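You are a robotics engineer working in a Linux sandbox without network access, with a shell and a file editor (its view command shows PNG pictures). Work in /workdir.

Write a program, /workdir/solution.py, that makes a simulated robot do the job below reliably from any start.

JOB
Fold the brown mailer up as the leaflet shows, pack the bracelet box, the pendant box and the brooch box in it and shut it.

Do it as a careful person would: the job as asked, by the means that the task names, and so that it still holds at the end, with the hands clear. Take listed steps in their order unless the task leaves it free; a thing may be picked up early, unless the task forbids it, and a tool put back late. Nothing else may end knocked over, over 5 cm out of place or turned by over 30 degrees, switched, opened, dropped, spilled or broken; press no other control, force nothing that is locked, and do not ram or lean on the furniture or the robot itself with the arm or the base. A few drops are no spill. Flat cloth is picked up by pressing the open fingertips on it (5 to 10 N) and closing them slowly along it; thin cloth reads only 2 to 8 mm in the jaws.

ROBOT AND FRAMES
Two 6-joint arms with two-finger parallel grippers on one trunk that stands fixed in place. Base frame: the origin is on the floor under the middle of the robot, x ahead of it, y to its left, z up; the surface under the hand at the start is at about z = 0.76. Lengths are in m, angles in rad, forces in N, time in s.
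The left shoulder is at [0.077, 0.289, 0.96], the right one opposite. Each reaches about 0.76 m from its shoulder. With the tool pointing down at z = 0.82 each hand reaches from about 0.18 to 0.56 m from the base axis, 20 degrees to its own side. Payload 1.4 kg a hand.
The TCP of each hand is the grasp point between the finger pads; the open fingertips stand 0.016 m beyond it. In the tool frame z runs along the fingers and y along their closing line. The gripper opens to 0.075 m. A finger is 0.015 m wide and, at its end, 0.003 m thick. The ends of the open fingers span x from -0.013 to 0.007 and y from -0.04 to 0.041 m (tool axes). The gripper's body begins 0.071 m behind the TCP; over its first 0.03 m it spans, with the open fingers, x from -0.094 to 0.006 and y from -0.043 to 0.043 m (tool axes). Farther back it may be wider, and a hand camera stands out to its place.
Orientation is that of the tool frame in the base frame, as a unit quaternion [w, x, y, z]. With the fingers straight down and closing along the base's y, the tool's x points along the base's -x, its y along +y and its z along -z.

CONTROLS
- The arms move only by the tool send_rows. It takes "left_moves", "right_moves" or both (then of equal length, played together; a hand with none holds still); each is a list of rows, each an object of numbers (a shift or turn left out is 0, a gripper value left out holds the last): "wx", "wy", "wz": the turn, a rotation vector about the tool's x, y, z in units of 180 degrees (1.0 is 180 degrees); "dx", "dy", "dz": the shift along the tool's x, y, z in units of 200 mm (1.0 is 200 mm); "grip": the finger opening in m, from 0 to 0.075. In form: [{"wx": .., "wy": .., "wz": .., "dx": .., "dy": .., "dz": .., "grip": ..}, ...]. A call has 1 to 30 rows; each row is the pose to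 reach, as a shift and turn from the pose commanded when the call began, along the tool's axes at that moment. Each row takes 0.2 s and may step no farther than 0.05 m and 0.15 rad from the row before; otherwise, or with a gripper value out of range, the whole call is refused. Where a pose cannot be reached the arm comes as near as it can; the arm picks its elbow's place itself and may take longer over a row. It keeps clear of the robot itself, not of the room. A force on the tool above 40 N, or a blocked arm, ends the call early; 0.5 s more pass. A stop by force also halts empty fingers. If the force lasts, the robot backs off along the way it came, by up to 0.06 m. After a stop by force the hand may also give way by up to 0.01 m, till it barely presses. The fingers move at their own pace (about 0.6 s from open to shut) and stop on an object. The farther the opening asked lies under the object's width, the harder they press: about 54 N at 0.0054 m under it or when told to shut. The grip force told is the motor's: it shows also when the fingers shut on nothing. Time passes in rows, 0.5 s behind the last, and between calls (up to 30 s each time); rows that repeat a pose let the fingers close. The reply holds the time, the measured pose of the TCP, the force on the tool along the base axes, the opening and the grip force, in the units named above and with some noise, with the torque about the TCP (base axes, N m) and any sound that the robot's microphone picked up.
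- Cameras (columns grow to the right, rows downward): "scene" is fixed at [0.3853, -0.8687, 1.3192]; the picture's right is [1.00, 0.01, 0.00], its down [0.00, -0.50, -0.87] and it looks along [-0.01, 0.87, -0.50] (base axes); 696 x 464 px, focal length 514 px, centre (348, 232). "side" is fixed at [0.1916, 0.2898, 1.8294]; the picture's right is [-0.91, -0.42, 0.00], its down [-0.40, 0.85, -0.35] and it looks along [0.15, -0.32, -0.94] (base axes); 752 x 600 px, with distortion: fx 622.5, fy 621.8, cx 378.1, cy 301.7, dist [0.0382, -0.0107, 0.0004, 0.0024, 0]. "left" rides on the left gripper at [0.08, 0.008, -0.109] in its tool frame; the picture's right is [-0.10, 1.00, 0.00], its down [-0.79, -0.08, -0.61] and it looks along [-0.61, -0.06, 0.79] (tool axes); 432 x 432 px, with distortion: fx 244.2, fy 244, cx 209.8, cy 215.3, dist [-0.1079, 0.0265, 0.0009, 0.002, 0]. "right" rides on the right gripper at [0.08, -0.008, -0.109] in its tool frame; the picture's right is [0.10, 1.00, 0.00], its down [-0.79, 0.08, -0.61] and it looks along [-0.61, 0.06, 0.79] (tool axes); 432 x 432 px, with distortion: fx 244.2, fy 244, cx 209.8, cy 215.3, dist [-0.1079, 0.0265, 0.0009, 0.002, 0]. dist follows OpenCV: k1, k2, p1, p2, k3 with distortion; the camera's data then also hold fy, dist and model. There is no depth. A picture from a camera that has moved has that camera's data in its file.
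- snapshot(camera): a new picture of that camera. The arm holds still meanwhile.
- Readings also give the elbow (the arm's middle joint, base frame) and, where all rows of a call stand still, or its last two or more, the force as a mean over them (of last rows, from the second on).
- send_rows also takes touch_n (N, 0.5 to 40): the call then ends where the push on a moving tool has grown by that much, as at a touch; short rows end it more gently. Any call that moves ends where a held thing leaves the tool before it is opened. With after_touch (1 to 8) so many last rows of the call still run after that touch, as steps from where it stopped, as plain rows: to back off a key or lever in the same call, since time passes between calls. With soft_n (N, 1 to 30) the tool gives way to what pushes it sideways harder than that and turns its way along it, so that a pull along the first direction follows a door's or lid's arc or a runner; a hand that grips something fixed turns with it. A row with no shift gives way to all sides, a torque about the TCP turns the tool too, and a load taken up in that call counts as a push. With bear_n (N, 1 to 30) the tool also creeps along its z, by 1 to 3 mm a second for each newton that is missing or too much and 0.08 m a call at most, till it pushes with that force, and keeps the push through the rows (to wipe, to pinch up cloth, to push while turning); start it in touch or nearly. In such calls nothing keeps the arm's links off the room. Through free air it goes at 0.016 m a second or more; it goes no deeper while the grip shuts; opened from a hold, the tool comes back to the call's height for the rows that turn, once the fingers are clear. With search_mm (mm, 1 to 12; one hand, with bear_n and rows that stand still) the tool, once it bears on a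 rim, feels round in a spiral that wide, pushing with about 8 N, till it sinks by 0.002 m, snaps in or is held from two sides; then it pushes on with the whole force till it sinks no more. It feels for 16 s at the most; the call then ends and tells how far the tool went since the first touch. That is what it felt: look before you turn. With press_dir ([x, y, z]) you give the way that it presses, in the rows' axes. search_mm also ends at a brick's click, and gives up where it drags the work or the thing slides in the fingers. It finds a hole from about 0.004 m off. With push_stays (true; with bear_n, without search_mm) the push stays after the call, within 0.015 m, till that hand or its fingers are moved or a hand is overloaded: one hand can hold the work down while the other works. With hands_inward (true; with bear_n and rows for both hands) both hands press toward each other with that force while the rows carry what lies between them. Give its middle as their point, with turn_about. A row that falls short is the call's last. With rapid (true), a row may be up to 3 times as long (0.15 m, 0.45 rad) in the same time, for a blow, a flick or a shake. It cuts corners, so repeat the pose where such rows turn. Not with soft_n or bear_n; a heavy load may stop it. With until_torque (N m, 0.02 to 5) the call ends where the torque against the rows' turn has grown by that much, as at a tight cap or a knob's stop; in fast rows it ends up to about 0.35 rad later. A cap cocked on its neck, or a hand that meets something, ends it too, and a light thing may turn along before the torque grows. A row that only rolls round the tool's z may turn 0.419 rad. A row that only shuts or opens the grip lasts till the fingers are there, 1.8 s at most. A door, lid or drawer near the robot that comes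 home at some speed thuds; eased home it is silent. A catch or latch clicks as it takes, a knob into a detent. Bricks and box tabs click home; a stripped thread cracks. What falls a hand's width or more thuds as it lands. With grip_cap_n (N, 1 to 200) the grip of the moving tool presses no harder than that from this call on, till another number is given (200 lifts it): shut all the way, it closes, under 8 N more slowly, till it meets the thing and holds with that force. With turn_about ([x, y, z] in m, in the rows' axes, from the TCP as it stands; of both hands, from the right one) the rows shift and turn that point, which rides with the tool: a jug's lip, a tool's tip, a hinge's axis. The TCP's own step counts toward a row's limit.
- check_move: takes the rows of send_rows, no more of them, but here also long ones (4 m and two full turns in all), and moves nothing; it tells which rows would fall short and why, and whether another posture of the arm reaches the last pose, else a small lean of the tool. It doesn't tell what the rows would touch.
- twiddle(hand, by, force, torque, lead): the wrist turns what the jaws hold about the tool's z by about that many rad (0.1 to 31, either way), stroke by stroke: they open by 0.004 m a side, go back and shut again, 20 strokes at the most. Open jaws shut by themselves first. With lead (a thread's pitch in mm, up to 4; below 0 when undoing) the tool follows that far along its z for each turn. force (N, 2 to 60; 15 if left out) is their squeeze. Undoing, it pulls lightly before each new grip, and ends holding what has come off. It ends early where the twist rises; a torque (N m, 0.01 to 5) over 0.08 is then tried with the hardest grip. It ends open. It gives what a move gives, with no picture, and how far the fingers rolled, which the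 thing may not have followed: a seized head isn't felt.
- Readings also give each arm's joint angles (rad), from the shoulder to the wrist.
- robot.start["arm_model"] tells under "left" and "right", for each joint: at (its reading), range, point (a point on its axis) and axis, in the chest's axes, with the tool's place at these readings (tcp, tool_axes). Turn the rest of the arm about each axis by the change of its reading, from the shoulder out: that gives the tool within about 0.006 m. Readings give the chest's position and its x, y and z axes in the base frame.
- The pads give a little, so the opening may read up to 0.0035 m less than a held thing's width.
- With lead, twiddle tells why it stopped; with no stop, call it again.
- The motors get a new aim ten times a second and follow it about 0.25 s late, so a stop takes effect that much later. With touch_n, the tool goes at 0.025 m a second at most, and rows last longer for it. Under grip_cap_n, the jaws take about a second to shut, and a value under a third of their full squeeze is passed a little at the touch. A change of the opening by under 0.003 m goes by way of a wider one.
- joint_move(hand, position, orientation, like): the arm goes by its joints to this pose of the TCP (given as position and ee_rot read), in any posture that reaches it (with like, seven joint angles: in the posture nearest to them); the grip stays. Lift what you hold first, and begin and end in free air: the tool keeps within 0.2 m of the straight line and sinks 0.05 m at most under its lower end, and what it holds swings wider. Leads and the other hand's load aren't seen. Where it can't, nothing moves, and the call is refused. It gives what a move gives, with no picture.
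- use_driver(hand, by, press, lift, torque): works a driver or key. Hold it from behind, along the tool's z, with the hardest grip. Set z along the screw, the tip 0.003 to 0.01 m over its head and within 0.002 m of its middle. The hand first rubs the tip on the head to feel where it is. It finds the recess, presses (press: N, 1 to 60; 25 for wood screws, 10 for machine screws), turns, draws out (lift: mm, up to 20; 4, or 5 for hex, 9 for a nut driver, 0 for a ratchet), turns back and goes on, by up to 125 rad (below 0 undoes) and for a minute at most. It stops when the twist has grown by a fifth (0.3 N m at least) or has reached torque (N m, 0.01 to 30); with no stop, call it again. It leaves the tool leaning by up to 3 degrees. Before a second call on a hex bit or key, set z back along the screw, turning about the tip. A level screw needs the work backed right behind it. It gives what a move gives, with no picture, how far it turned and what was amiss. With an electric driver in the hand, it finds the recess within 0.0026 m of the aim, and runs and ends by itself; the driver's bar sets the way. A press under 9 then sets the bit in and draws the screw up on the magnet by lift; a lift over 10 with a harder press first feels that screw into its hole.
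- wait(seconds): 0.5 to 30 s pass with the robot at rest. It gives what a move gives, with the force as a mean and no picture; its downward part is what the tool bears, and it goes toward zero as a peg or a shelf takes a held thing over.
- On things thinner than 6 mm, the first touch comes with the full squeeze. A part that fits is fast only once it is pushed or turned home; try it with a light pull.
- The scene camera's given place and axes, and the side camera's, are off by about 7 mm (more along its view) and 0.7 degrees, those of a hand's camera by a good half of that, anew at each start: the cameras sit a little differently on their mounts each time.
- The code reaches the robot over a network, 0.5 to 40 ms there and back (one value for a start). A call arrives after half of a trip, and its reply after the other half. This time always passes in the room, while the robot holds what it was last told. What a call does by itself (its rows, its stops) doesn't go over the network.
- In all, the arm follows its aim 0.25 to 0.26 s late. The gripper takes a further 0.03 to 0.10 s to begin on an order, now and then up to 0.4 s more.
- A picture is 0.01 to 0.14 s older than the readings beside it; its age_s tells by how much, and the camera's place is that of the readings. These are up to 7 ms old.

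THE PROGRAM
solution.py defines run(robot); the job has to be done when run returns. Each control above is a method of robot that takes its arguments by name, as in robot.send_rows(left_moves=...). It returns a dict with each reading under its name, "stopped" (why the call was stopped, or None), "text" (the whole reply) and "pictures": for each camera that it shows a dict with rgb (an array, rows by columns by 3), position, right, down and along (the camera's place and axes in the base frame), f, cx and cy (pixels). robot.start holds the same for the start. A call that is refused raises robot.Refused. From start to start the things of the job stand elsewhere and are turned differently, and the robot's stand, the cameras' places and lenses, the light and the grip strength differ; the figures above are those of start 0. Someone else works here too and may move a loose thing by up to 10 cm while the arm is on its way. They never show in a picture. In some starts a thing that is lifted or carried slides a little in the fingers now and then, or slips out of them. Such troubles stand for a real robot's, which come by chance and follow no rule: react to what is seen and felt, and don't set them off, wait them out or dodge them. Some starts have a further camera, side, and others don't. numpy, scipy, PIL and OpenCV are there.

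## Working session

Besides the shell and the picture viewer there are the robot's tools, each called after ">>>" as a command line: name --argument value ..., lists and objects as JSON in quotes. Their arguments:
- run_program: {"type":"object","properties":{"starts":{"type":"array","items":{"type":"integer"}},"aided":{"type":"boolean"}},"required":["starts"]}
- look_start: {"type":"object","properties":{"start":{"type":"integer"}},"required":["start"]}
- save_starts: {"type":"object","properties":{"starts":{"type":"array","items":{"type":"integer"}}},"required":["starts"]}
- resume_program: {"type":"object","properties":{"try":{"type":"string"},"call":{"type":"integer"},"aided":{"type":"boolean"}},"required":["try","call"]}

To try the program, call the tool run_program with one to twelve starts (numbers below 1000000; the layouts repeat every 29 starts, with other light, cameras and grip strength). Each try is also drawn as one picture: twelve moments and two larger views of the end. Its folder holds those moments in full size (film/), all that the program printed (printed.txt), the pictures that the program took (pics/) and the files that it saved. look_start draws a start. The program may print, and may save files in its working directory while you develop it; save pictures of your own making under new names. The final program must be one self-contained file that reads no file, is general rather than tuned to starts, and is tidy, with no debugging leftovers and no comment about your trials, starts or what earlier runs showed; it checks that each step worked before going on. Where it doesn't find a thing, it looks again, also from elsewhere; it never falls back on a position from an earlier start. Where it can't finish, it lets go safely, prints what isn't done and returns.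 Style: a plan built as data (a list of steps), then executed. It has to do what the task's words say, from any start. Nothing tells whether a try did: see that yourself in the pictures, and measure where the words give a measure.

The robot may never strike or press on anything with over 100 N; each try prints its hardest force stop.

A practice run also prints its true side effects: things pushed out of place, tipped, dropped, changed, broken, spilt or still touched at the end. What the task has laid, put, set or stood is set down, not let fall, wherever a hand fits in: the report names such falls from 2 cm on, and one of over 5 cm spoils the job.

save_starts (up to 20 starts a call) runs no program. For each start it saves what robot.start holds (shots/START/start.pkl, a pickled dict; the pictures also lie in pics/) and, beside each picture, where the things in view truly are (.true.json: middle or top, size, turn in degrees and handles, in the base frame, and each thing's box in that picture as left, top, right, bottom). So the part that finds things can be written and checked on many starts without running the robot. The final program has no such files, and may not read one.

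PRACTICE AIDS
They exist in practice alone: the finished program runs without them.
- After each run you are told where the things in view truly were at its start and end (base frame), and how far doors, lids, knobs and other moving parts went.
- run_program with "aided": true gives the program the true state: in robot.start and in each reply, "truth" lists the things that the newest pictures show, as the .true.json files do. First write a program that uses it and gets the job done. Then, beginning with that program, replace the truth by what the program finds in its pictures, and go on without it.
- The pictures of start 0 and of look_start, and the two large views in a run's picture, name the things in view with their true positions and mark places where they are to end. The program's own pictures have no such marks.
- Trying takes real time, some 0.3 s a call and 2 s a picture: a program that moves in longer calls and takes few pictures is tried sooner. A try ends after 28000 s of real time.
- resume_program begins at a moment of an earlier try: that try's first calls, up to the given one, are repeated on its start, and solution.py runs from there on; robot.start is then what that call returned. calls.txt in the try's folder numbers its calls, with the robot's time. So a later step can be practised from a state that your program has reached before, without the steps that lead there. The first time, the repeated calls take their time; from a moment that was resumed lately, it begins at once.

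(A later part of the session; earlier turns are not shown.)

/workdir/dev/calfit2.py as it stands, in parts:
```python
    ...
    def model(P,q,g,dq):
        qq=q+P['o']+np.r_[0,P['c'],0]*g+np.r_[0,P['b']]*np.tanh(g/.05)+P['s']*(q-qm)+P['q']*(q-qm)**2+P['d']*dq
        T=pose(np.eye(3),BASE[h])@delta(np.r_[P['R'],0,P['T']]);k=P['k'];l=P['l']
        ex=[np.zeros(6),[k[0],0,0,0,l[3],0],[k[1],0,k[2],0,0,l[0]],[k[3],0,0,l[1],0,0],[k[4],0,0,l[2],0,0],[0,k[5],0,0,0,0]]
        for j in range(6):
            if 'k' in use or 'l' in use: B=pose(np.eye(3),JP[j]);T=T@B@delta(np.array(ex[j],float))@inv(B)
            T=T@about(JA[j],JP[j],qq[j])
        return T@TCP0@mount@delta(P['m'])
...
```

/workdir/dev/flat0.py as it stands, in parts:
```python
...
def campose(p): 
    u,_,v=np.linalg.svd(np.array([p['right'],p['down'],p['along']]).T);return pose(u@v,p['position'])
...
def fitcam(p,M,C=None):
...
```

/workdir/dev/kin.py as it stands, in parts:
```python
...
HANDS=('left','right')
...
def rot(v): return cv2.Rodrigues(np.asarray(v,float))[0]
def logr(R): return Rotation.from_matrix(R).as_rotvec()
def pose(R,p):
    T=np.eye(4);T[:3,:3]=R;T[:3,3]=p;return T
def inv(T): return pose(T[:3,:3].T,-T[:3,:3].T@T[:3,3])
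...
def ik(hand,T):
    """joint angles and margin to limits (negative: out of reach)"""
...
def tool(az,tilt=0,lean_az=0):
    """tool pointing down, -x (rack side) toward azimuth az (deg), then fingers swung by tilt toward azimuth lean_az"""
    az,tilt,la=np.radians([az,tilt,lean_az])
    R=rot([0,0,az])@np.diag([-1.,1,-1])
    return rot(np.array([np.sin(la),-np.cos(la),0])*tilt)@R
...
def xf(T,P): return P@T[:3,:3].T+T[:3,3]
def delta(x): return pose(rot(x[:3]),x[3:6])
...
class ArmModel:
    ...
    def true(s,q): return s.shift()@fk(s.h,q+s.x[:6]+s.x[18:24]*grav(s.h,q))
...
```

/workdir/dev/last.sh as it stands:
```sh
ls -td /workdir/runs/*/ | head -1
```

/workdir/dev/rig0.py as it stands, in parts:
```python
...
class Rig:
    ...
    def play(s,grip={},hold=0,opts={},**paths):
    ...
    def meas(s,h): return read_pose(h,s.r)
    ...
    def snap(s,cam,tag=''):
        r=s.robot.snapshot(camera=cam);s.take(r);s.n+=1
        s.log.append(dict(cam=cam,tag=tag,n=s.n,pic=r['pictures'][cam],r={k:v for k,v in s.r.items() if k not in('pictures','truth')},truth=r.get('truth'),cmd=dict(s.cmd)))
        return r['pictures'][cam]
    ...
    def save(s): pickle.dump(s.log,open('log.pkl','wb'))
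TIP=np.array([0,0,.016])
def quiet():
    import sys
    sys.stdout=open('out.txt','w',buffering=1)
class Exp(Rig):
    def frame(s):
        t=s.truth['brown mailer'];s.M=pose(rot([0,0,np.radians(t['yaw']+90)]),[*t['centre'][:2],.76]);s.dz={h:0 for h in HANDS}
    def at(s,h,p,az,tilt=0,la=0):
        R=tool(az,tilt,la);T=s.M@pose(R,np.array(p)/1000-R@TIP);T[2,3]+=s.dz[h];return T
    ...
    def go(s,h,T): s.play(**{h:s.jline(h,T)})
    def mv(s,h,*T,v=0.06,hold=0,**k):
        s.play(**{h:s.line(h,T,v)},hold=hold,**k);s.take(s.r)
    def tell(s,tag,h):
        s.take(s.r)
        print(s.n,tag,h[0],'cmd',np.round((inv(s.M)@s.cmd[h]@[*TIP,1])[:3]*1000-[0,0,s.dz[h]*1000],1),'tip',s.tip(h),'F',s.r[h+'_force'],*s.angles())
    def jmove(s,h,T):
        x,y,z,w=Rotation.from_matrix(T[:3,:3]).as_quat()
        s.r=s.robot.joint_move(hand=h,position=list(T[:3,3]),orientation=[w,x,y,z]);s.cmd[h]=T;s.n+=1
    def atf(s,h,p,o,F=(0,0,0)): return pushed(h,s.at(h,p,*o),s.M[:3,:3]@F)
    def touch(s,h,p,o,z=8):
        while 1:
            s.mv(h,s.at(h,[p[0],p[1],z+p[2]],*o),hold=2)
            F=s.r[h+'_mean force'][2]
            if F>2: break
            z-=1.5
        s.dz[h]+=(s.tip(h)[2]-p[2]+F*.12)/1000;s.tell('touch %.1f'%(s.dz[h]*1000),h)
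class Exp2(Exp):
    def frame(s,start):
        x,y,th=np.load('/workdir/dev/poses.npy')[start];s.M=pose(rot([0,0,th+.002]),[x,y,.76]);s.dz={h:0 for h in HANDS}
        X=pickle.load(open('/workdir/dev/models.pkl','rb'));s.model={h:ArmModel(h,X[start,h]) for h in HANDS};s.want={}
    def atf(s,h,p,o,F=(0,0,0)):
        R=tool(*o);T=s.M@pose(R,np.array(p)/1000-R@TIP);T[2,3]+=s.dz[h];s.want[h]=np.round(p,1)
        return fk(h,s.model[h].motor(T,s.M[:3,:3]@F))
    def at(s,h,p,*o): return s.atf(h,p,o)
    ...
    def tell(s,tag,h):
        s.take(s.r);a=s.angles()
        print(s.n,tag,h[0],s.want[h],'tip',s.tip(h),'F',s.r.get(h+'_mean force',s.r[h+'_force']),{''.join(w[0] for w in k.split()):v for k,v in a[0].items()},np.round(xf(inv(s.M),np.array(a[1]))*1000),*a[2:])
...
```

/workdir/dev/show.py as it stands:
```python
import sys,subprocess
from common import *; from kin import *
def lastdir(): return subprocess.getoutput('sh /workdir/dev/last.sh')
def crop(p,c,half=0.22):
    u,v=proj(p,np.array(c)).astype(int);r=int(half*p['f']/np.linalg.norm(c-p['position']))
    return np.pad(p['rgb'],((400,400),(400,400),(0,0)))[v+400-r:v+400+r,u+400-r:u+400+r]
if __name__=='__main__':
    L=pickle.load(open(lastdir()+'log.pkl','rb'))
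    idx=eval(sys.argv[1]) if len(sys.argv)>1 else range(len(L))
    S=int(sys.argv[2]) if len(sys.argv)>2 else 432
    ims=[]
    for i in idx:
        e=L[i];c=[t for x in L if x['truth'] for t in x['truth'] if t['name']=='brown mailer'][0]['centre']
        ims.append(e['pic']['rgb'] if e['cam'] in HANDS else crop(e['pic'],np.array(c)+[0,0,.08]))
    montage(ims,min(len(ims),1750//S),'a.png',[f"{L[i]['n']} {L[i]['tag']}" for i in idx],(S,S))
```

>>> run_program --starts '[5]' --aided true

```text
start 5: the program ran to its end; ended at 67 s after 45 calls; force stops 0; side effects: sample mailer is still touched; picture: runs/010_start5/film.png
truly, at the start (base frame, m): brown mailer middle [0.383, 0.129, 0.761], turned -98.0 degrees; bracelet box middle [0.332, -0.202, 0.769], turned 156.0 degrees; brown mailer inside top [0.387, 0.128, 0.763], turned -98.0 degrees; pendant box middle [0.534, -0.173, 0.769], turned -10.0 degrees; brooch box middle [0.64, -0.115, 0.769], turned -15.0 degrees; brown mailer right front ear middle [0.264, 0.009, 0.761], turned to -0.0 degrees (shut 90.0, open 0.0); brown mailer front wall middle [0.282, 0.143, 0.761], turned to 0.0 degrees (shut 90.0, open 0.0); brown mailer right outer wall middle [0.363, -0.014, 0.761], turned to 0.0 degrees (shut 90.0, open 0.0); brown mailer right wall top middle [0.357, -0.052, 0.761], turned to 0.0 degrees (shut 90.0, open 0.0); brown mailer right inner wall middle [0.352, -0.09, 0.761], turned to 0.0 degrees (shut 90.0, open 0.0); brown mailer left front ear middle [0.302, 0.277, 0.761], turned to -0.0 degrees (shut 90.0, open 0.0); brown mailer right back ear middle [0.464, -0.019, 0.761], turned to 0.0 degrees (shut 90.0, open 0.0); brown mailer back wall middle [0.484, 0.115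, 0.761], turned to -0.0 degrees (shut 90.0, open 0.0); brown mailer left outer wall middle [0.403, 0.272, 0.761], turned to 0.0 degrees (shut 90.0, open 0.0); brown mailer left wall top middle [0.408, 0.31, 0.761], turned to 0.0 degrees (shut 90.0, open 0.0); brown mailer left back ear middle [0.501, 0.249, 0.761], turned to 0.0 degrees (shut 90.0, open 0.0)
truly, at the end (base frame, m): brown mailer middle [0.383, 0.129, 0.761], turned -98.0 degrees; bracelet box middle [0.332, -0.202, 0.769], turned 156.0 degrees; brown mailer inside top [0.387, 0.128, 0.763], turned -98.0 degrees; pendant box middle [0.534, -0.173, 0.769], turned -10.0 degrees; brooch box middle [0.64, -0.115, 0.769], turned -15.0 degrees; brown mailer left outer wall middle [0.402, 0.271, 0.761], turned to 0.0 degrees (shut 90.0, open 0.0); brown mailer right front ear middle [0.264, 0.009, 0.762], turned to -0.0 degrees (shut 90.0, open 0.0); brown mailer left back ear middle [0.501, 0.249, 0.762], turned to 0.0 degrees (shut 90.0, open 0.0); brown mailer back wall middle [0.484, 0.115, 0.761], turned to 0.0 degrees (shut 90.0, open 0.0); brown mailer front wall middle [0.282, 0.143, 0.762], turned to 0.8 degrees (shut 90.0, open 0.0); brown mailer left wall top middle [0.408, 0.31, 0.762], turned to -0.0 degrees (shut 90.0, open 0.0); brown mailer right outer wall middle [0.363, -0.014, 0.762], turned to 0.0 degrees (shut 90.0, open 0.0); brown mailer left front ear middle [0.301, 0.276, 0.762], turned to 0.0 degrees (shut 90.0, open 0.0); brown mailer right wall top middle [0.358, -0.052, 0.762], turned to -0.0 degrees (shut 90.0, open 0.0); brown mailer left inner wall middle [0.413, 0.348, 0.762], turned to -0.0 degrees (shut 90.0, open 0.0); brown mailer right inner wall middle [0.352, -0.09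, 0.762], turned to -0.0 degrees (shut 90.0, open 0.0)
truly, parts that move: brown mailer right front ear turns from 90 (shut) to 0 (open) degrees: -0 at the start, -0 to -0 on the way, -0 at the end; brown mailer front wall turns from 90 (shut) to 0 (open) degrees: 0 at the start, 0 to 1.4 on the way, 0.8 at the end; brown mailer right outer wall turns from 90 (shut) to 0 (open) degrees: 0 at the start, 0 to 0 on the way, 0 at the end; brown mailer right wall top turns from 90 (shut) to 0 (open) degrees: 0 at the start, 0 to 0 on the way, -0 at the end; brown mailer right inner wall turns from 90 (shut) to 0 (open) degrees: 0 at the start, 0 to 0 on the way, -0 at the end; brown mailer left front ear turns from 90 (shut) to 0 (open) degrees: -0 at the start, -0 to -0 on the way, 0 at the end; brown mailer right back ear turns from 90 (shut) to 0 (open) degrees: 0 at the start, 0 to 0 on the way, 0 at the end; brown mailer back wall turns from 90 (shut) to 0 (open) degrees: -0 at the start, -0 to -0 on the way, 0 at the end
```

```bash
cd /workdir/dev; D=$(sh last.sh); cat $D/out.txt | tr -s ' '
```

```text
7 touch -0.1 l [30. 60. 1.] tip [30.2 60.2 2.6] F [1.28, 0.41, 2.59] {} [0. 0. 1.] -98.0 0
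8 press l [30 60 2] tip [29.5 61.8 -0.1] F [1.54, 0.44, 18.91] {} [0. 0. 1.] -98.0 0
16 touch 1.7 r [-148. -70. -1.] tip [-147.5 -69.6 -0.8] F [-0.7, -1.47, 6.71] {} [0. 0. 1.] -98.0 0
17 push r [-146. -70. 0.3] tip [-146.7 -69.8 0. ] F [-0.15, 1.11, 0.19] {} [0. 0. 1.] -98.0 0
18 push r [-143. -70. 0.3] tip [-144.1 -70.4 -0.1] F [-0.34, -0.6, -0.23] {} [0. 0. 1.] -98.0 0
19 push r [-140. -70. 0.3] tip [-140.6 -70.3 0. ] F [-0.32, -0.34, 0.69] {} [0. 0. 1.] -98.0 0
20 push r [-140. -70. 0.3] tip [-137.5 -70.9 0.1] F [-0.79, -0.1, 0.78] {} [0. 0. 1.] -98.0 0
21 push r [-140. -70. 0.3] tip [-136.2 -70.7 0.5] F [-2.52, 0.88, -0.28] {} [0. 0. 1.] -98.0 0
24 lift r [-140.4 -70. 3.9] tip [-136.1 -70.7 2.1] F [-2.6, 2.1, -0.9] {'fw': 1.4} [0. 0. 1.] -98.0 0
25 lift r [-140.1 -70. 7.7] tip [-130.5 -73. 6.7] F [0.0, 0.0, -1.2] {'fw': 0.8} [0. 0. 1.] -98.0 0
26 lift r [-139.4 -70. 12.8] tip [-127.7 -70.5 12.7] F [-0.7, 0.4, -0.6] {'fw': 0.8} [0. 0. 1.] -98.0 0
27 lift r [-138. -70. 19.2] tip [-128.4 -71.2 18.3] F [0.2, 0.1, 0.1] {'fw': 0.8} [0. 0. 1.] -98.0 0
28 lift r [-131.8 -70. 30.4] tip [-124.9 -71.6 28.8] F [0.8, 0.0, -0.5] {'fw': 0.8} [0. 0. 1.] -98.0 0
29 lift r [-117.1 -70. 42.4] tip [-116.9 -71. 41.4] F [0.3, 0.1, 0.0] {'fw': 0.8} [0. 0. 1.] -98.0 0
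30 lift r [-100.9 -70. 49.1] tip [-100.2 -70.7 49.7] F [-0.8, -2.5, -0.2] {'fw': 0.8} [0. 0. 1.] -98.0 0
33 fold r [-85.7 -70. 52.6] tip [-84.7 -69.7 52.9] F [0.4, 0.5, -0.2] {'fw': 0.8} [0. 0. 1.] -98.0 0
34 back r [-121.6 -70. 9.7] tip [-120.5 -69.9 11.1] F [-0.1, -0.5, 0.6] {'fw': 0.8} [0. 0. 1.] -98.0 0
35 fold r [-66.5 -70. 56. ] tip [-65. -69. 57.2] F [-0.2, -0.8, 0.2] {'fw': 0.8} [0. 0. 1.] -98.0 0
37 back r [-119.1 -70. 19.2] tip [-119.6 -71.3 19.1] F [0.0, -0.6, 0.5] {'fw': 0.8} [0. 0. 1.] -98.0 0
38 fold r [-47.3 -70. 52.6] tip [-47.2 -70.3 53.5] F [-0.6, -0.5, 0.2] {'fw': 0.8} [0. 0. 1.] -98.0 0
40 back r [-109.4 -70. 36. ] tip [-110.7 -71.2 35.8] F [0.3, -0.3, 0.5] {'fw': 0.8} [0. 0. 1.] -98.0 0
41 fold r [-30.5 -70. 42.9] tip [-30.5 -68.8 43.5] F [-0.8, -0.5, -0.5] {'fw': 0.8} [0. 0. 1.] -98.0 0
43 back r [-94.5 -70. 48.5] tip [-93.4 -70.2 47.3] F [0.3, -0.1, 0.3] {'fw': 0.8} [0. 0. 1.] -98.0 0
43 wait r [-94.5 -70. 48.5] tip [-93.5 -70.2 47.4] F [0.45, 0.46, -0.1] {'fw': 0.8} [0. 0. 1.] -98.0 0
```

```bash
cd /workdir/dev; cat >> rig0.py <<'EOF'
def liftfold(g,h,H,uaz,Ln,o,tops,f=6,r=50,back=70):
    u=np.array([np.cos(np.radians(uaz)),np.sin(np.radians(uaz)),0]);H=np.array([*H,0.]);n=np.array([0,0,1.])
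    def arc(a,r,f=0):
        d=u*np.cos(np.radians(a))+n*np.sin(np.radians(a));return g.atf(h,H+r*d+[0,0,.2],o,-f*d)
    g.go(h,g.at(h,H+u*(Ln+8)+[0,0,95],*o));g.touch(h,H+u*(Ln+8),o,4)
    g.mv(h,arc(0,Ln+8),arc(0,Ln+2),arc(0,Ln+2,f),hold=1,v=.02);g.tell('push',h)
    g.mv(h,*[arc(a,Ln+2,f) for a in (4,8,12,16)],v=.03);g.tell('lift',h)
    g.mv(h,arc(24,Ln+2,f),arc(32,Ln-4,f*.6),arc(40,r+5),v=.03);g.tell('lift',h)
    last=40
    for top in tops:
        g.mv(h,*[arc(a,r) for a in np.linspace(last,top,6)],hold=3);g.tell('fold %d'%top,h)
        if top==tops[-1]: g.snap('scene')
        last=max(10,top-back)
        g.mv(h,*[arc(a,r) for a in np.linspace(top,last,6)],hold=1);g.tell('back',h)
    g.mv(h,g.at(h,H+u*80+[0,0,95],*o));g.r=g.robot.wait(seconds=5);g.n+=1;g.snap('scene');g.tell('wait',h)
EOF
cat > ../solution.py <<'EOF'
import sys; sys.path.insert(0,'/workdir/dev')
from rig0 import *
def run(robot):
    quiet();g=Exp2(robot);g.frame(5);L,R=HANDS
    g.play(grip={L:0,R:0})
    oL=(-90,20,-90)
    g.jmove(L,g.at(L,[30,60,80],*oL))
    g.mv(L,g.atf(L,[30,60,3],oL),g.atf(L,[30,60,2],oL,[0,0,-18]),hold=2);g.tell('press',L)
    try:
        g.jmove(R,g.at(R,[-100,-200,120],60))
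        liftfold(g,R,[-100,-105],-90,61.5,(0,35,90),(60,90,120),r=42)
        liftfold(g,R,[0,-186],-90,68.5,(0,35,90),(60,90))
    finally: g.save()
EOF
```

```text
(no output)
```

>>> run_program --starts '[5]' --aided true

```text
start 5: the program ran to its end; ended at 74 s after 41 calls; force stops 0; side effects: sample mailer is still touched; picture: runs/011_start5/film.png
truly, at the start (base frame, m): brown mailer middle [0.383, 0.129, 0.761], turned -98.0 degrees; bracelet box middle [0.332, -0.202, 0.769], turned 156.0 degrees; brown mailer inside top [0.387, 0.128, 0.763], turned -98.0 degrees; pendant box middle [0.534, -0.173, 0.769], turned -10.0 degrees; brooch box middle [0.64, -0.115, 0.769], turned -15.0 degrees; brown mailer right front ear middle [0.264, 0.009, 0.761], turned to -0.0 degrees (shut 90.0, open 0.0); brown mailer front wall middle [0.282, 0.143, 0.761], turned to 0.0 degrees (shut 90.0, open 0.0); brown mailer right outer wall middle [0.363, -0.014, 0.761], turned to 0.0 degrees (shut 90.0, open 0.0); brown mailer right wall top middle [0.357, -0.052, 0.761], turned to 0.0 degrees (shut 90.0, open 0.0); brown mailer right inner wall middle [0.352, -0.09, 0.761], turned to 0.0 degrees (shut 90.0, open 0.0); brown mailer left front ear middle [0.302, 0.277, 0.761], turned to -0.0 degrees (shut 90.0, open 0.0); brown mailer right back ear middle [0.464, -0.019, 0.761], turned to 0.0 degrees (shut 90.0, open 0.0); brown mailer back wall middle [0.484, 0.115, 0.761], turned to -0.0 degrees (shut 90.0, open 0.0); brown mailer left outer wall middle [0.403, 0.272, 0.761], turned to 0.0 degrees (shut 90.0, open 0.0); brown mailer left wall top middle [0.408, 0.31, 0.761], turned to 0.0 degrees (shut 90.0, open 0.0); brown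 mailer left back ear middle [0.501, 0.249, 0.761], turned to 0.0 degrees (shut 90.0, open 0.0)
truly, at the end (base frame, m): brown mailer middle [0.383, 0.129, 0.761], turned -98.0 degrees; bracelet box middle [0.332, -0.202, 0.769], turned 156.0 degrees; brown mailer inside top [0.387, 0.128, 0.763], turned -98.0 degrees; pendant box middle [0.534, -0.173, 0.769], turned -10.0 degrees; brooch box middle [0.64, -0.115, 0.769], turned -15.0 degrees; brown mailer left outer wall middle [0.403, 0.271, 0.762], turned to 0.0 degrees (shut 90.0, open 0.0); brown mailer left back ear middle [0.501, 0.249, 0.762], turned to 0.0 degrees (shut 90.0, open 0.0); brown mailer back wall middle [0.484, 0.115, 0.761], turned to 0.0 degrees (shut 90.0, open 0.0); brown mailer right inner wall middle [0.352, -0.09, 0.762], turned to -0.0 degrees (shut 90.0, open 0.0); brown mailer left wall top middle [0.408, 0.31, 0.762], turned to -0.0 degrees (shut 90.0, open 0.0); brown mailer right wall top middle [0.357, -0.052, 0.762], turned to -0.0 degrees (shut 90.0, open 0.0); brown mailer left front ear middle [0.302, 0.277, 0.762], turned to 0.0 degrees (shut 90.0, open 0.0); brown mailer front wall middle [0.282, 0.143, 0.762], turned to 0.0 degrees (shut 90.0, open 0.0); brown mailer left inner wall middle [0.413, 0.348, 0.762], turned to -0.0 degrees (shut 90.0, open 0.0); brown mailer right outer wall middle [0.363, -0.014, 0.762], turned to 0.0 degrees (shut 90.0, open 0.0); brown mailer left lid wing middle [0.601, 0.223, 0.761], turned to 0.0 degrees (shut 90.0, open 0.0)
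truly, parts that move: brown mailer right front ear turns from 90 (shut) to 0 (open) degrees: -0 at the start, -0 to -0 on the way, -0 at the end; brown mailer front wall turns from 90 (shut) to 0 (open) degrees: 0 at the start, 0 to 0 on the way, 0 at the end; brown mailer right outer wall turns from 90 (shut) to 0 (open) degrees: 0 at the start, 0 to 0 on the way, 0 at the end; brown mailer right wall top turns from 90 (shut) to 0 (open) degrees: 0 at the start, 0 to 0 on the way, -0 at the end; brown mailer right inner wall turns from 90 (shut) to 0 (open) degrees: 0 at the start, 0 to 0 on the way, -0 at the end; brown mailer left front ear turns from 90 (shut) to 0 (open) degrees: -0 at the start, -0 to -0 on the way, 0 at the end; brown mailer right back ear turns from 90 (shut) to 0 (open) degrees: 0 at the start, 0 to 0 on the way, 0 at the end; brown mailer back wall turns from 90 (shut) to 0 (open) degrees: -0 at the start, -0 to -0 on the way, 0 at the end
```

```bash
cd /workdir/dev; D=$(sh last.sh); cat $D/out.txt | tr -s ' '; python3 show.py
```

```text
3 press l [30 60 2] tip [27.4 61.8 0.8] F [-0.75, 0.35, 25.7] {} [0. 0. 1.] -98.0 0
8 touch 3.2 r [-100. -174.5 1. ] tip [-101. -175. -0.4] F [1.05, -0.75, 2.92] {} [0. 0. 1.] -98.0 0
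9 push r [-100. -168.5 0.2] tip [ -98. -159.6 7.4] F [0.9, -0.2, 0.1] {} [0. 0. 1.] -98.0 0
10 lift r [-100. -166. 17.7] tip [ -98.9 -158.8 22.8] F [0.3, -0.5, -0.4] {} [0. 0. 1.] -98.0 0
11 lift r [-100. -141. 30.4] tip [ -99.8 -140.6 31. ] F [-0.3, -0.2, 0.3] {} [0. 0. 1.] -98.0 0
12 fold 60 r [-100. -126. 36.6] tip [ -99.4 -125.2 36.1] F [-0.26, -0.43, -0.12] {} [0. 0. 1.] -98.0 0
13 back r [-100. -146.4 7.5] tip [ -99.7 -147.1 7.4] F [-0.1, 0.5, 0.4] {} [0. 0. 1.] -98.0 0
14 fold 90 r [-100. -105. 42.2] tip [ -99.7 -104.9 41.7] F [-0.48, -0.3, -0.11] {} [0. 0. 1.] -98.0 0
15 back r [-100. -144.5 14.6] tip [ -99.1 -144.4 15.6] F [-0.1, -0.2, 0.6] {} [0. 0. 1.] -98.0 0
16 fold 120 r [-100. -84. 36.6] tip [-99.9 -84.6 36.4] F [0.07, -0.12, 0.48] {} [0. 0. 1.] -98.0 0
18 back r [-100. -132. 32.4] tip [ -99.6 -132.7 32. ] F [0.1, 0.2, -0.2] {} [0. 0. 1.] -98.0 0
21 wait r [-100. -185. 95.] tip [-100.1 -183.9 93.5] F [0.48, 0.37, -0.15] {} [0. 0. 1.] -98.0 0
30 touch -0.7 r [ 0. -262.5 -6.5] tip [ -0.9 -262.4 -0.4] F [-1.14, -1.8, 3.94] {} [0. 0. 1.] -98.0 0
31 push r [ 0. -256.5 0.2] tip [ -0.9 -247.4 7.3] F [0.3, -0.2, -0.5] {} [0. 0. 1.] -98.0 0
32 lift r [ 0. -253.8 19.6] tip [ 0. -245.5 22.8] F [-0.2, -0.8, -0.3] {} [0. 0. 1.] -98.0 0
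33 lift r [ 0. -228.1 35.6] tip [ 0.9 -228.9 35.7] F [0.2, -0.4, -0.5] {} [0. 0. 1.] -98.0 0
34 fold 60 r [ 0. -211. 43.5] tip [ -0.2 -211.1 42.9] F [0.14, -0.11, -0.5] {} [0. 0. 1.] -98.0 0
35 back r [ 0. -235.2 8.9] tip [ -0.8 -234.9 8.5] F [-0.3, 0.2, 0.8] {} [0. 0. 1.] -98.0 0
36 fold 90 r [ 0. -186. 50.2] tip [ -0.4 -186.4 51.3] F [-0.76, -0.46, 0.35] {} [0. 0. 1.] -98.0 0
38 back r [ 0. -233. 17.3] tip [ 0.8 -233.6 18. ] F [0.5, 0.6, 0.0] {} [0. 0. 1.] -98.0 0
41 wait r [ 0. -266. 95.] tip [ 0.3 -265.6 94. ] F [0.3, 0.03, -0.22] {} [0. 0. 1.] -98.0 0
```

View /workdir/tmp/a.png

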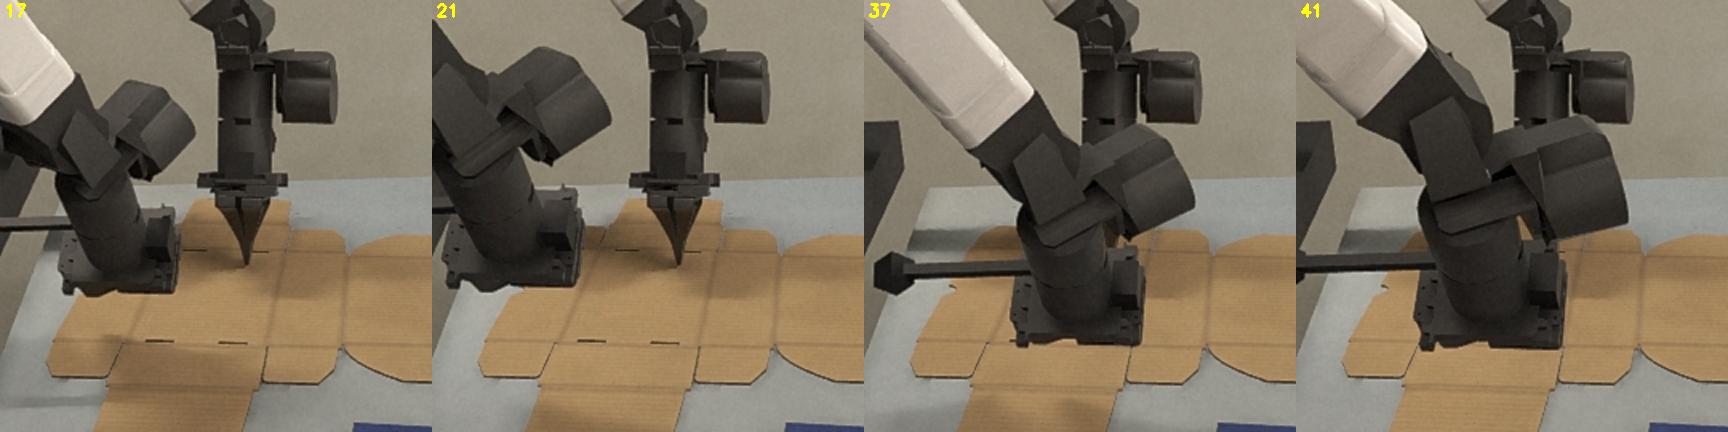

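```bash
cd /workdir/dev; cat >> rig0.py <<'EOF'
MOUNT={h:pose(rot(logr(np.array([[-0.0975*s,-0.7868,-0.6094],[0.9952,-0.0772*s,-0.0596*s],[0,-0.6123,0.7906]]))),[0.0798,0.008*s,-0.1097]) for h,s in (('left',1),('right',-1))}
def seen(g,h,tag,pt):
    import flat0
    p=g.snap(h,tag);m=g.model[h];mo=inv(g.meas(h))@flat0.campose(p)@delta(m.x[6:12]);T=m.true(ik(h,g.meas(h))[0])
    C,o=flat0.fitcam(p,g.M,T@mo);T2=C@inv(mo)
    print('   seen',tag,'model',(xf(inv(g.M)@T,pt)*1000).round(1),'cam',(xf(inv(g.M)@T2,pt)*1000).round(1),(logr(T2[:3,:3]@T[:3,:3].T)*1000).round(),o['N'])
def scoop(g,h,H,uaz,Ln,o,tops,f=5,r=50,back=70,op=.02):
    u=np.array([np.cos(np.radians(uaz)),np.sin(np.radians(uaz)),0]);H=np.array([*H,0.]);n=np.array([0,0,1.])
    R=tool(*o);sg=np.sign(R[:,1]@u);TIP[1]=sg*op/2;g.grip[h]=op;g.dz[h]=0
    def arc(a,r,f=0):
        d=u*np.cos(np.radians(a))+n*np.sin(np.radians(a));return g.atf(h,H+r*d+[0,0,.0],o,-f*d)
    g.go(h,g.at(h,H+u*(Ln+8)+[0,0,95],*o));g.touch(h,H+u*(Ln+8),o,5);seen(g,h,'touch',TIP)
    g.mv(h,arc(0,Ln+8),arc(0,Ln-4),hold=1,v=.02);g.tell('near',h)
    g.mv(h,arc(0,Ln-3,f),hold=1,v=.02);g.tell('push',h);seen(g,h,'push',TIP)
    for aa in ((3,6),(10,14),(20,26)):
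        g.mv(h,*[arc(a,Ln-3,f) for a in aa],v=.03);g.tell('lift',h)
    g.snap(h,'lift')
    g.mv(h,arc(32,Ln-4,f*.6),arc(40,r+5),v=.03);g.tell('lift',h)
    last=40
    for top in tops:
        g.mv(h,*[arc(a,r) for a in np.linspace(last,top,6)],hold=3);g.tell('fold %d'%top,h)
        if top==tops[-1]: g.snap(h)
        last=max(10,top-back)
        g.mv(h,*[arc(a,r) for a in np.linspace(top,last,6)],hold=1);g.tell('back',h)
    g.mv(h,arc(last,Ln+20),g.at(h,H+u*80+[0,0,95],*o));g.r=g.robot.wait(seconds=5);g.n+=1;g.snap('scene');g.tell('wait',h);TIP[1]=0
EOF
cat > ../solution.py <<'EOF'
import sys; sys.path.insert(0,'/workdir/dev')
from rig0 import *
def run(robot):
    quiet();g=Exp2(robot);g.frame(5);L,R=HANDS
    g.play(grip={L:0,R:0})
    oL=(-90,20,-90)
    g.jmove(L,g.at(L,[0,20,80],*oL))
    g.mv(L,g.atf(L,[0,20,3],oL),g.atf(L,[0,20,3],oL,[0,0,-15]),hold=2);g.tell('press',L)
    try:
        g.jmove(R,g.at(R,[-100,-200,120],60))
        scoop(g,R,[-100,-105],-90,61.5,(0,35,90),(),r=42,op=.04)
        scoop(g,R,[0,-186],-90,68.5,(0,25,90),(),op=.04)
    finally: g.save()
EOF
```

```text
(no output)
```

>>> run_program --starts '[5]' --aided true

```text
start 5: the program ran to its end; ended at 55 s after 42 calls; force stops 0; side effects: sample mailer is still touched; picture: runs/012_start5/film.png
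truly, at the start (base frame, m): brown mailer middle [0.383, 0.129, 0.761], turned -98.0 degrees; bracelet box middle [0.332, -0.202, 0.769], turned 156.0 degrees; brown mailer inside top [0.387, 0.128, 0.763], turned -98.0 degrees; pendant box middle [0.534, -0.173, 0.769], turned -10.0 degrees; brooch box middle [0.64, -0.115, 0.769], turned -15.0 degrees; brown mailer right front ear middle [0.264, 0.009, 0.761], turned to -0.0 degrees (shut 90.0, open 0.0); brown mailer front wall middle [0.282, 0.143, 0.761], turned to 0.0 degrees (shut 90.0, open 0.0); brown mailer right outer wall middle [0.363, -0.014, 0.761], turned to 0.0 degrees (shut 90.0, open 0.0); brown mailer right wall top middle [0.357, -0.052, 0.761], turned to 0.0 degrees (shut 90.0, open 0.0); brown mailer right inner wall middle [0.352, -0.09, 0.761], turned to 0.0 degrees (shut 90.0, open 0.0); brown mailer left front ear middle [0.302, 0.277, 0.761], turned to -0.0 degrees (shut 90.0, open 0.0); brown mailer right back ear middle [0.464, -0.019, 0.761], turned to 0.0 degrees (shut 90.0, open 0.0); brown mailer back wall middle [0.484, 0.115, 0.761], turned to -0.0 degrees (shut 90.0, open 0.0); brown mailer left outer wall middle [0.403, 0.272, 0.761], turned to 0.0 degrees (shut 90.0, open 0.0); brown mailer left wall top middle [0.408, 0.31, 0.761], turned to 0.0 degrees (shut 90.0, open 0.0); brown mailer left back ear middle [0.501, 0.249, 0.761], turned to 0.0 degrees (shut 90.0, open 0.0)
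truly, at the end (base frame, m): brown mailer middle [0.383, 0.129, 0.761], turned -98.0 degrees; bracelet box middle [0.332, -0.202, 0.769], turned 156.0 degrees; brown mailer inside top [0.387, 0.128, 0.763], turned -98.0 degrees; pendant box middle [0.534, -0.173, 0.769], turned -10.0 degrees; brooch box middle [0.64, -0.115, 0.769], turned -15.0 degrees; brown mailer front wall middle [0.282, 0.143, 0.761], turned to 0.0 degrees (shut 90.0, open 0.0); brown mailer back wall middle [0.484, 0.115, 0.761], turned to 0.0 degrees (shut 90.0, open 0.0); brown mailer left outer wall middle [0.403, 0.272, 0.761], turned to 0.0 degrees (shut 90.0, open 0.0); brown mailer right inner wall middle [0.352, -0.09, 0.763], turned to 0.8 degrees (shut 90.0, open 0.0); brown mailer right wall top middle [0.357, -0.052, 0.762], turned to 1.0 degrees (shut 90.0, open 0.0); brown mailer left front ear middle [0.302, 0.277, 0.762], turned to 0.0 degrees (shut 90.0, open 0.0); brown mailer left back ear middle [0.501, 0.249, 0.761], turned to 0.0 degrees (shut 90.0, open 0.0); brown mailer left wall top middle [0.408, 0.31, 0.762], turned to -0.0 degrees (shut 90.0, open 0.0); brown mailer right outer wall middle [0.363, -0.014, 0.762], turned to 0.4 degrees (shut 90.0, open 0.0); brown mailer right front ear middle [0.264, 0.009, 0.762], turned to 0.0 degrees (shut 90.0, open 0.0); brown mailer right back ear middle [0.464, -0.019, 0.762], turned to 0.0 degrees (shut 90.0, open 0.0)
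truly, parts that move: brown mailer right front ear turns from 90 (shut) to 0 (open) degrees: -0 at the start, -0 to -0 on the way, 0 at the end; brown mailer front wall turns from 90 (shut) to 0 (open) degrees: 0 at the start, 0 to 0 on the way, 0 at the end; brown mailer right outer wall turns from 90 (shut) to 0 (open) degrees: 0 at the start, 0 to 1.6 on the way, 0.4 at the end; brown mailer right wall top turns from 90 (shut) to 0 (open) degrees: 0 at the start, 0 to 1 on the way, 1 at the end; brown mailer right inner wall turns from 90 (shut) to 0 (open) degrees: 0 at the start, 0 to 0.8 on the way, 0.8 at the end; brown mailer left front ear turns from 90 (shut) to 0 (open) degrees: -0 at the start, -0 to -0 on the way, 0 at the end; brown mailer right back ear turns from 90 (shut) to 0 (open) degrees: 0 at the start, 0 to 0 on the way, 0 at the end; brown mailer back wall turns from 90 (shut) to 0 (open) degrees: -0 at the start, -0 to -0 on the way, 0 at the end
```

```bash
cd /workdir/dev; D=$(sh last.sh); cat $D/out.txt | tr -s ' '; python3 show.py
```

```text
3 press l [ 0 20 3] tip [-1.4 21.2 2.1] F [-0.37, 0.73, 22.11] {} [0. 0. 1.] -98.0 0
11 touch 0.1 r [-100. -174.5 -2.5] tip [ -99.6 -175. -0.4] F [-0.2, -1.14, 3.43] {} [0. 0. 1.] -98.0 0
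 seen touch model [ -99.6 -175. -0.3] cam [-100.3 -175.9 1.7] [-2. -3. -1.] 206
13 near r [-100. -162.5 0. ] tip [ -99.7 -164. 1.1] F [-0.4, -3.7, 1.6] {} [0. 0. 1.] -98.0 0
14 push r [-100. -163.5 0. ] tip [ -99.8 -163.3 1.6] F [1.2, -3.7, 1.0] {} [0. 0. 1.] -98.0 0
 seen push model [ -99.8 -163.3 1.7] cam [ -99.4 -165.5 2.6] [-5. -3. -4.] 199
16 lift r [-100. -163.2 6.1] tip [ -99.4 -159.1 7.4] F [-0.3, -0.6, -1.0] {} [0. 0. 1.] -98.0 0
17 lift r [-100. -161.8 14.2] tip [ -97.3 -155.3 18. ] F [-0.2, 1.0, -0.9] {} [0. 0. 1.] -98.0 0
18 lift r [-100. -157.6 25.6] tip [ -97.7 -153.1 28.3] F [0.6, -0.4, -0.5] {} [0. 0. 1.] -98.0 0
20 lift r [-100. -141. 30.2] tip [-100. -140.7 31.2] F [-0.1, -0.6, -1.1] {} [0. 0. 1.] -98.0 0
23 wait r [-100. -185. 95.] tip [-100.3 -184.8 93.5] F [0.18, 0.12, -0.44] {} [0. 0. 1.] -98.0 0
30 touch 0.0 r [ 0. -262.5 -2.5] tip [ -0.2 -262.4 -0.3] F [-0.06, -0.47, 2.86] {} [0. 0. 1.] -98.0 0
 seen touch model [ -0.2 -262.4 -0.3] cam [ -0.3 -262.9 0.9] [ 0. -1. -2.] 139
32 near r [ 0. -250.5 0. ] tip [ 0.2 -252.7 -0. ] F [-1.2, -2.0, 0.7] {} [0. 0. 1.] -98.0 0
33 push r [ 0. -251.5 0. ] tip [ -0.5 -251.4 0.4] F [-1.4, -5.6, 0.0] {} [0. 0. 1.] -98.0 0
 seen push model [ -0.5 -251.4 0.4] cam [ -0.5 -253.7 1.2] [-4. -1. -4.] 135
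35 lift r [ 0. -251.1 6.8] tip [ -0.5 -251.6 6.1] F [-0.2, -3.8, -0.3] {'row': 1.6, 'rwt': 0.6} [0. 0. 1.] -98.0 0
36 lift r [ 0. -249.6 15.8] tip [ -1.7 -242.7 17.1] F [1.1, -1.4, -0.1] {'rwt': 1.0, 'riw': 0.8} [0. 0. 1.] -98.0 0
37 lift r [ 0. -244.9 28.7] tip [ 0.2 -238. 28.6] F [-0.5, -0.4, -0.6] {'rwt': 1.0, 'riw': 0.8} [0. 0. 1.] -98.0 0
39 lift r [ 0. -228.1 35.4] tip [ 0.5 -228.1 34.8] F [-0.3, -0.5, -0.8] {'rwt': 1.0, 'riw': 0.8} [0. 0. 1.] -98.0 0
42 wait r [ 0. -266. 95.] tip [ -0.6 -265.9 95.4] F [0.01, 0.11, -0.4] {'rwt': 1.0, 'riw': 0.8} [0. 0. 1.] -98.0 0
```

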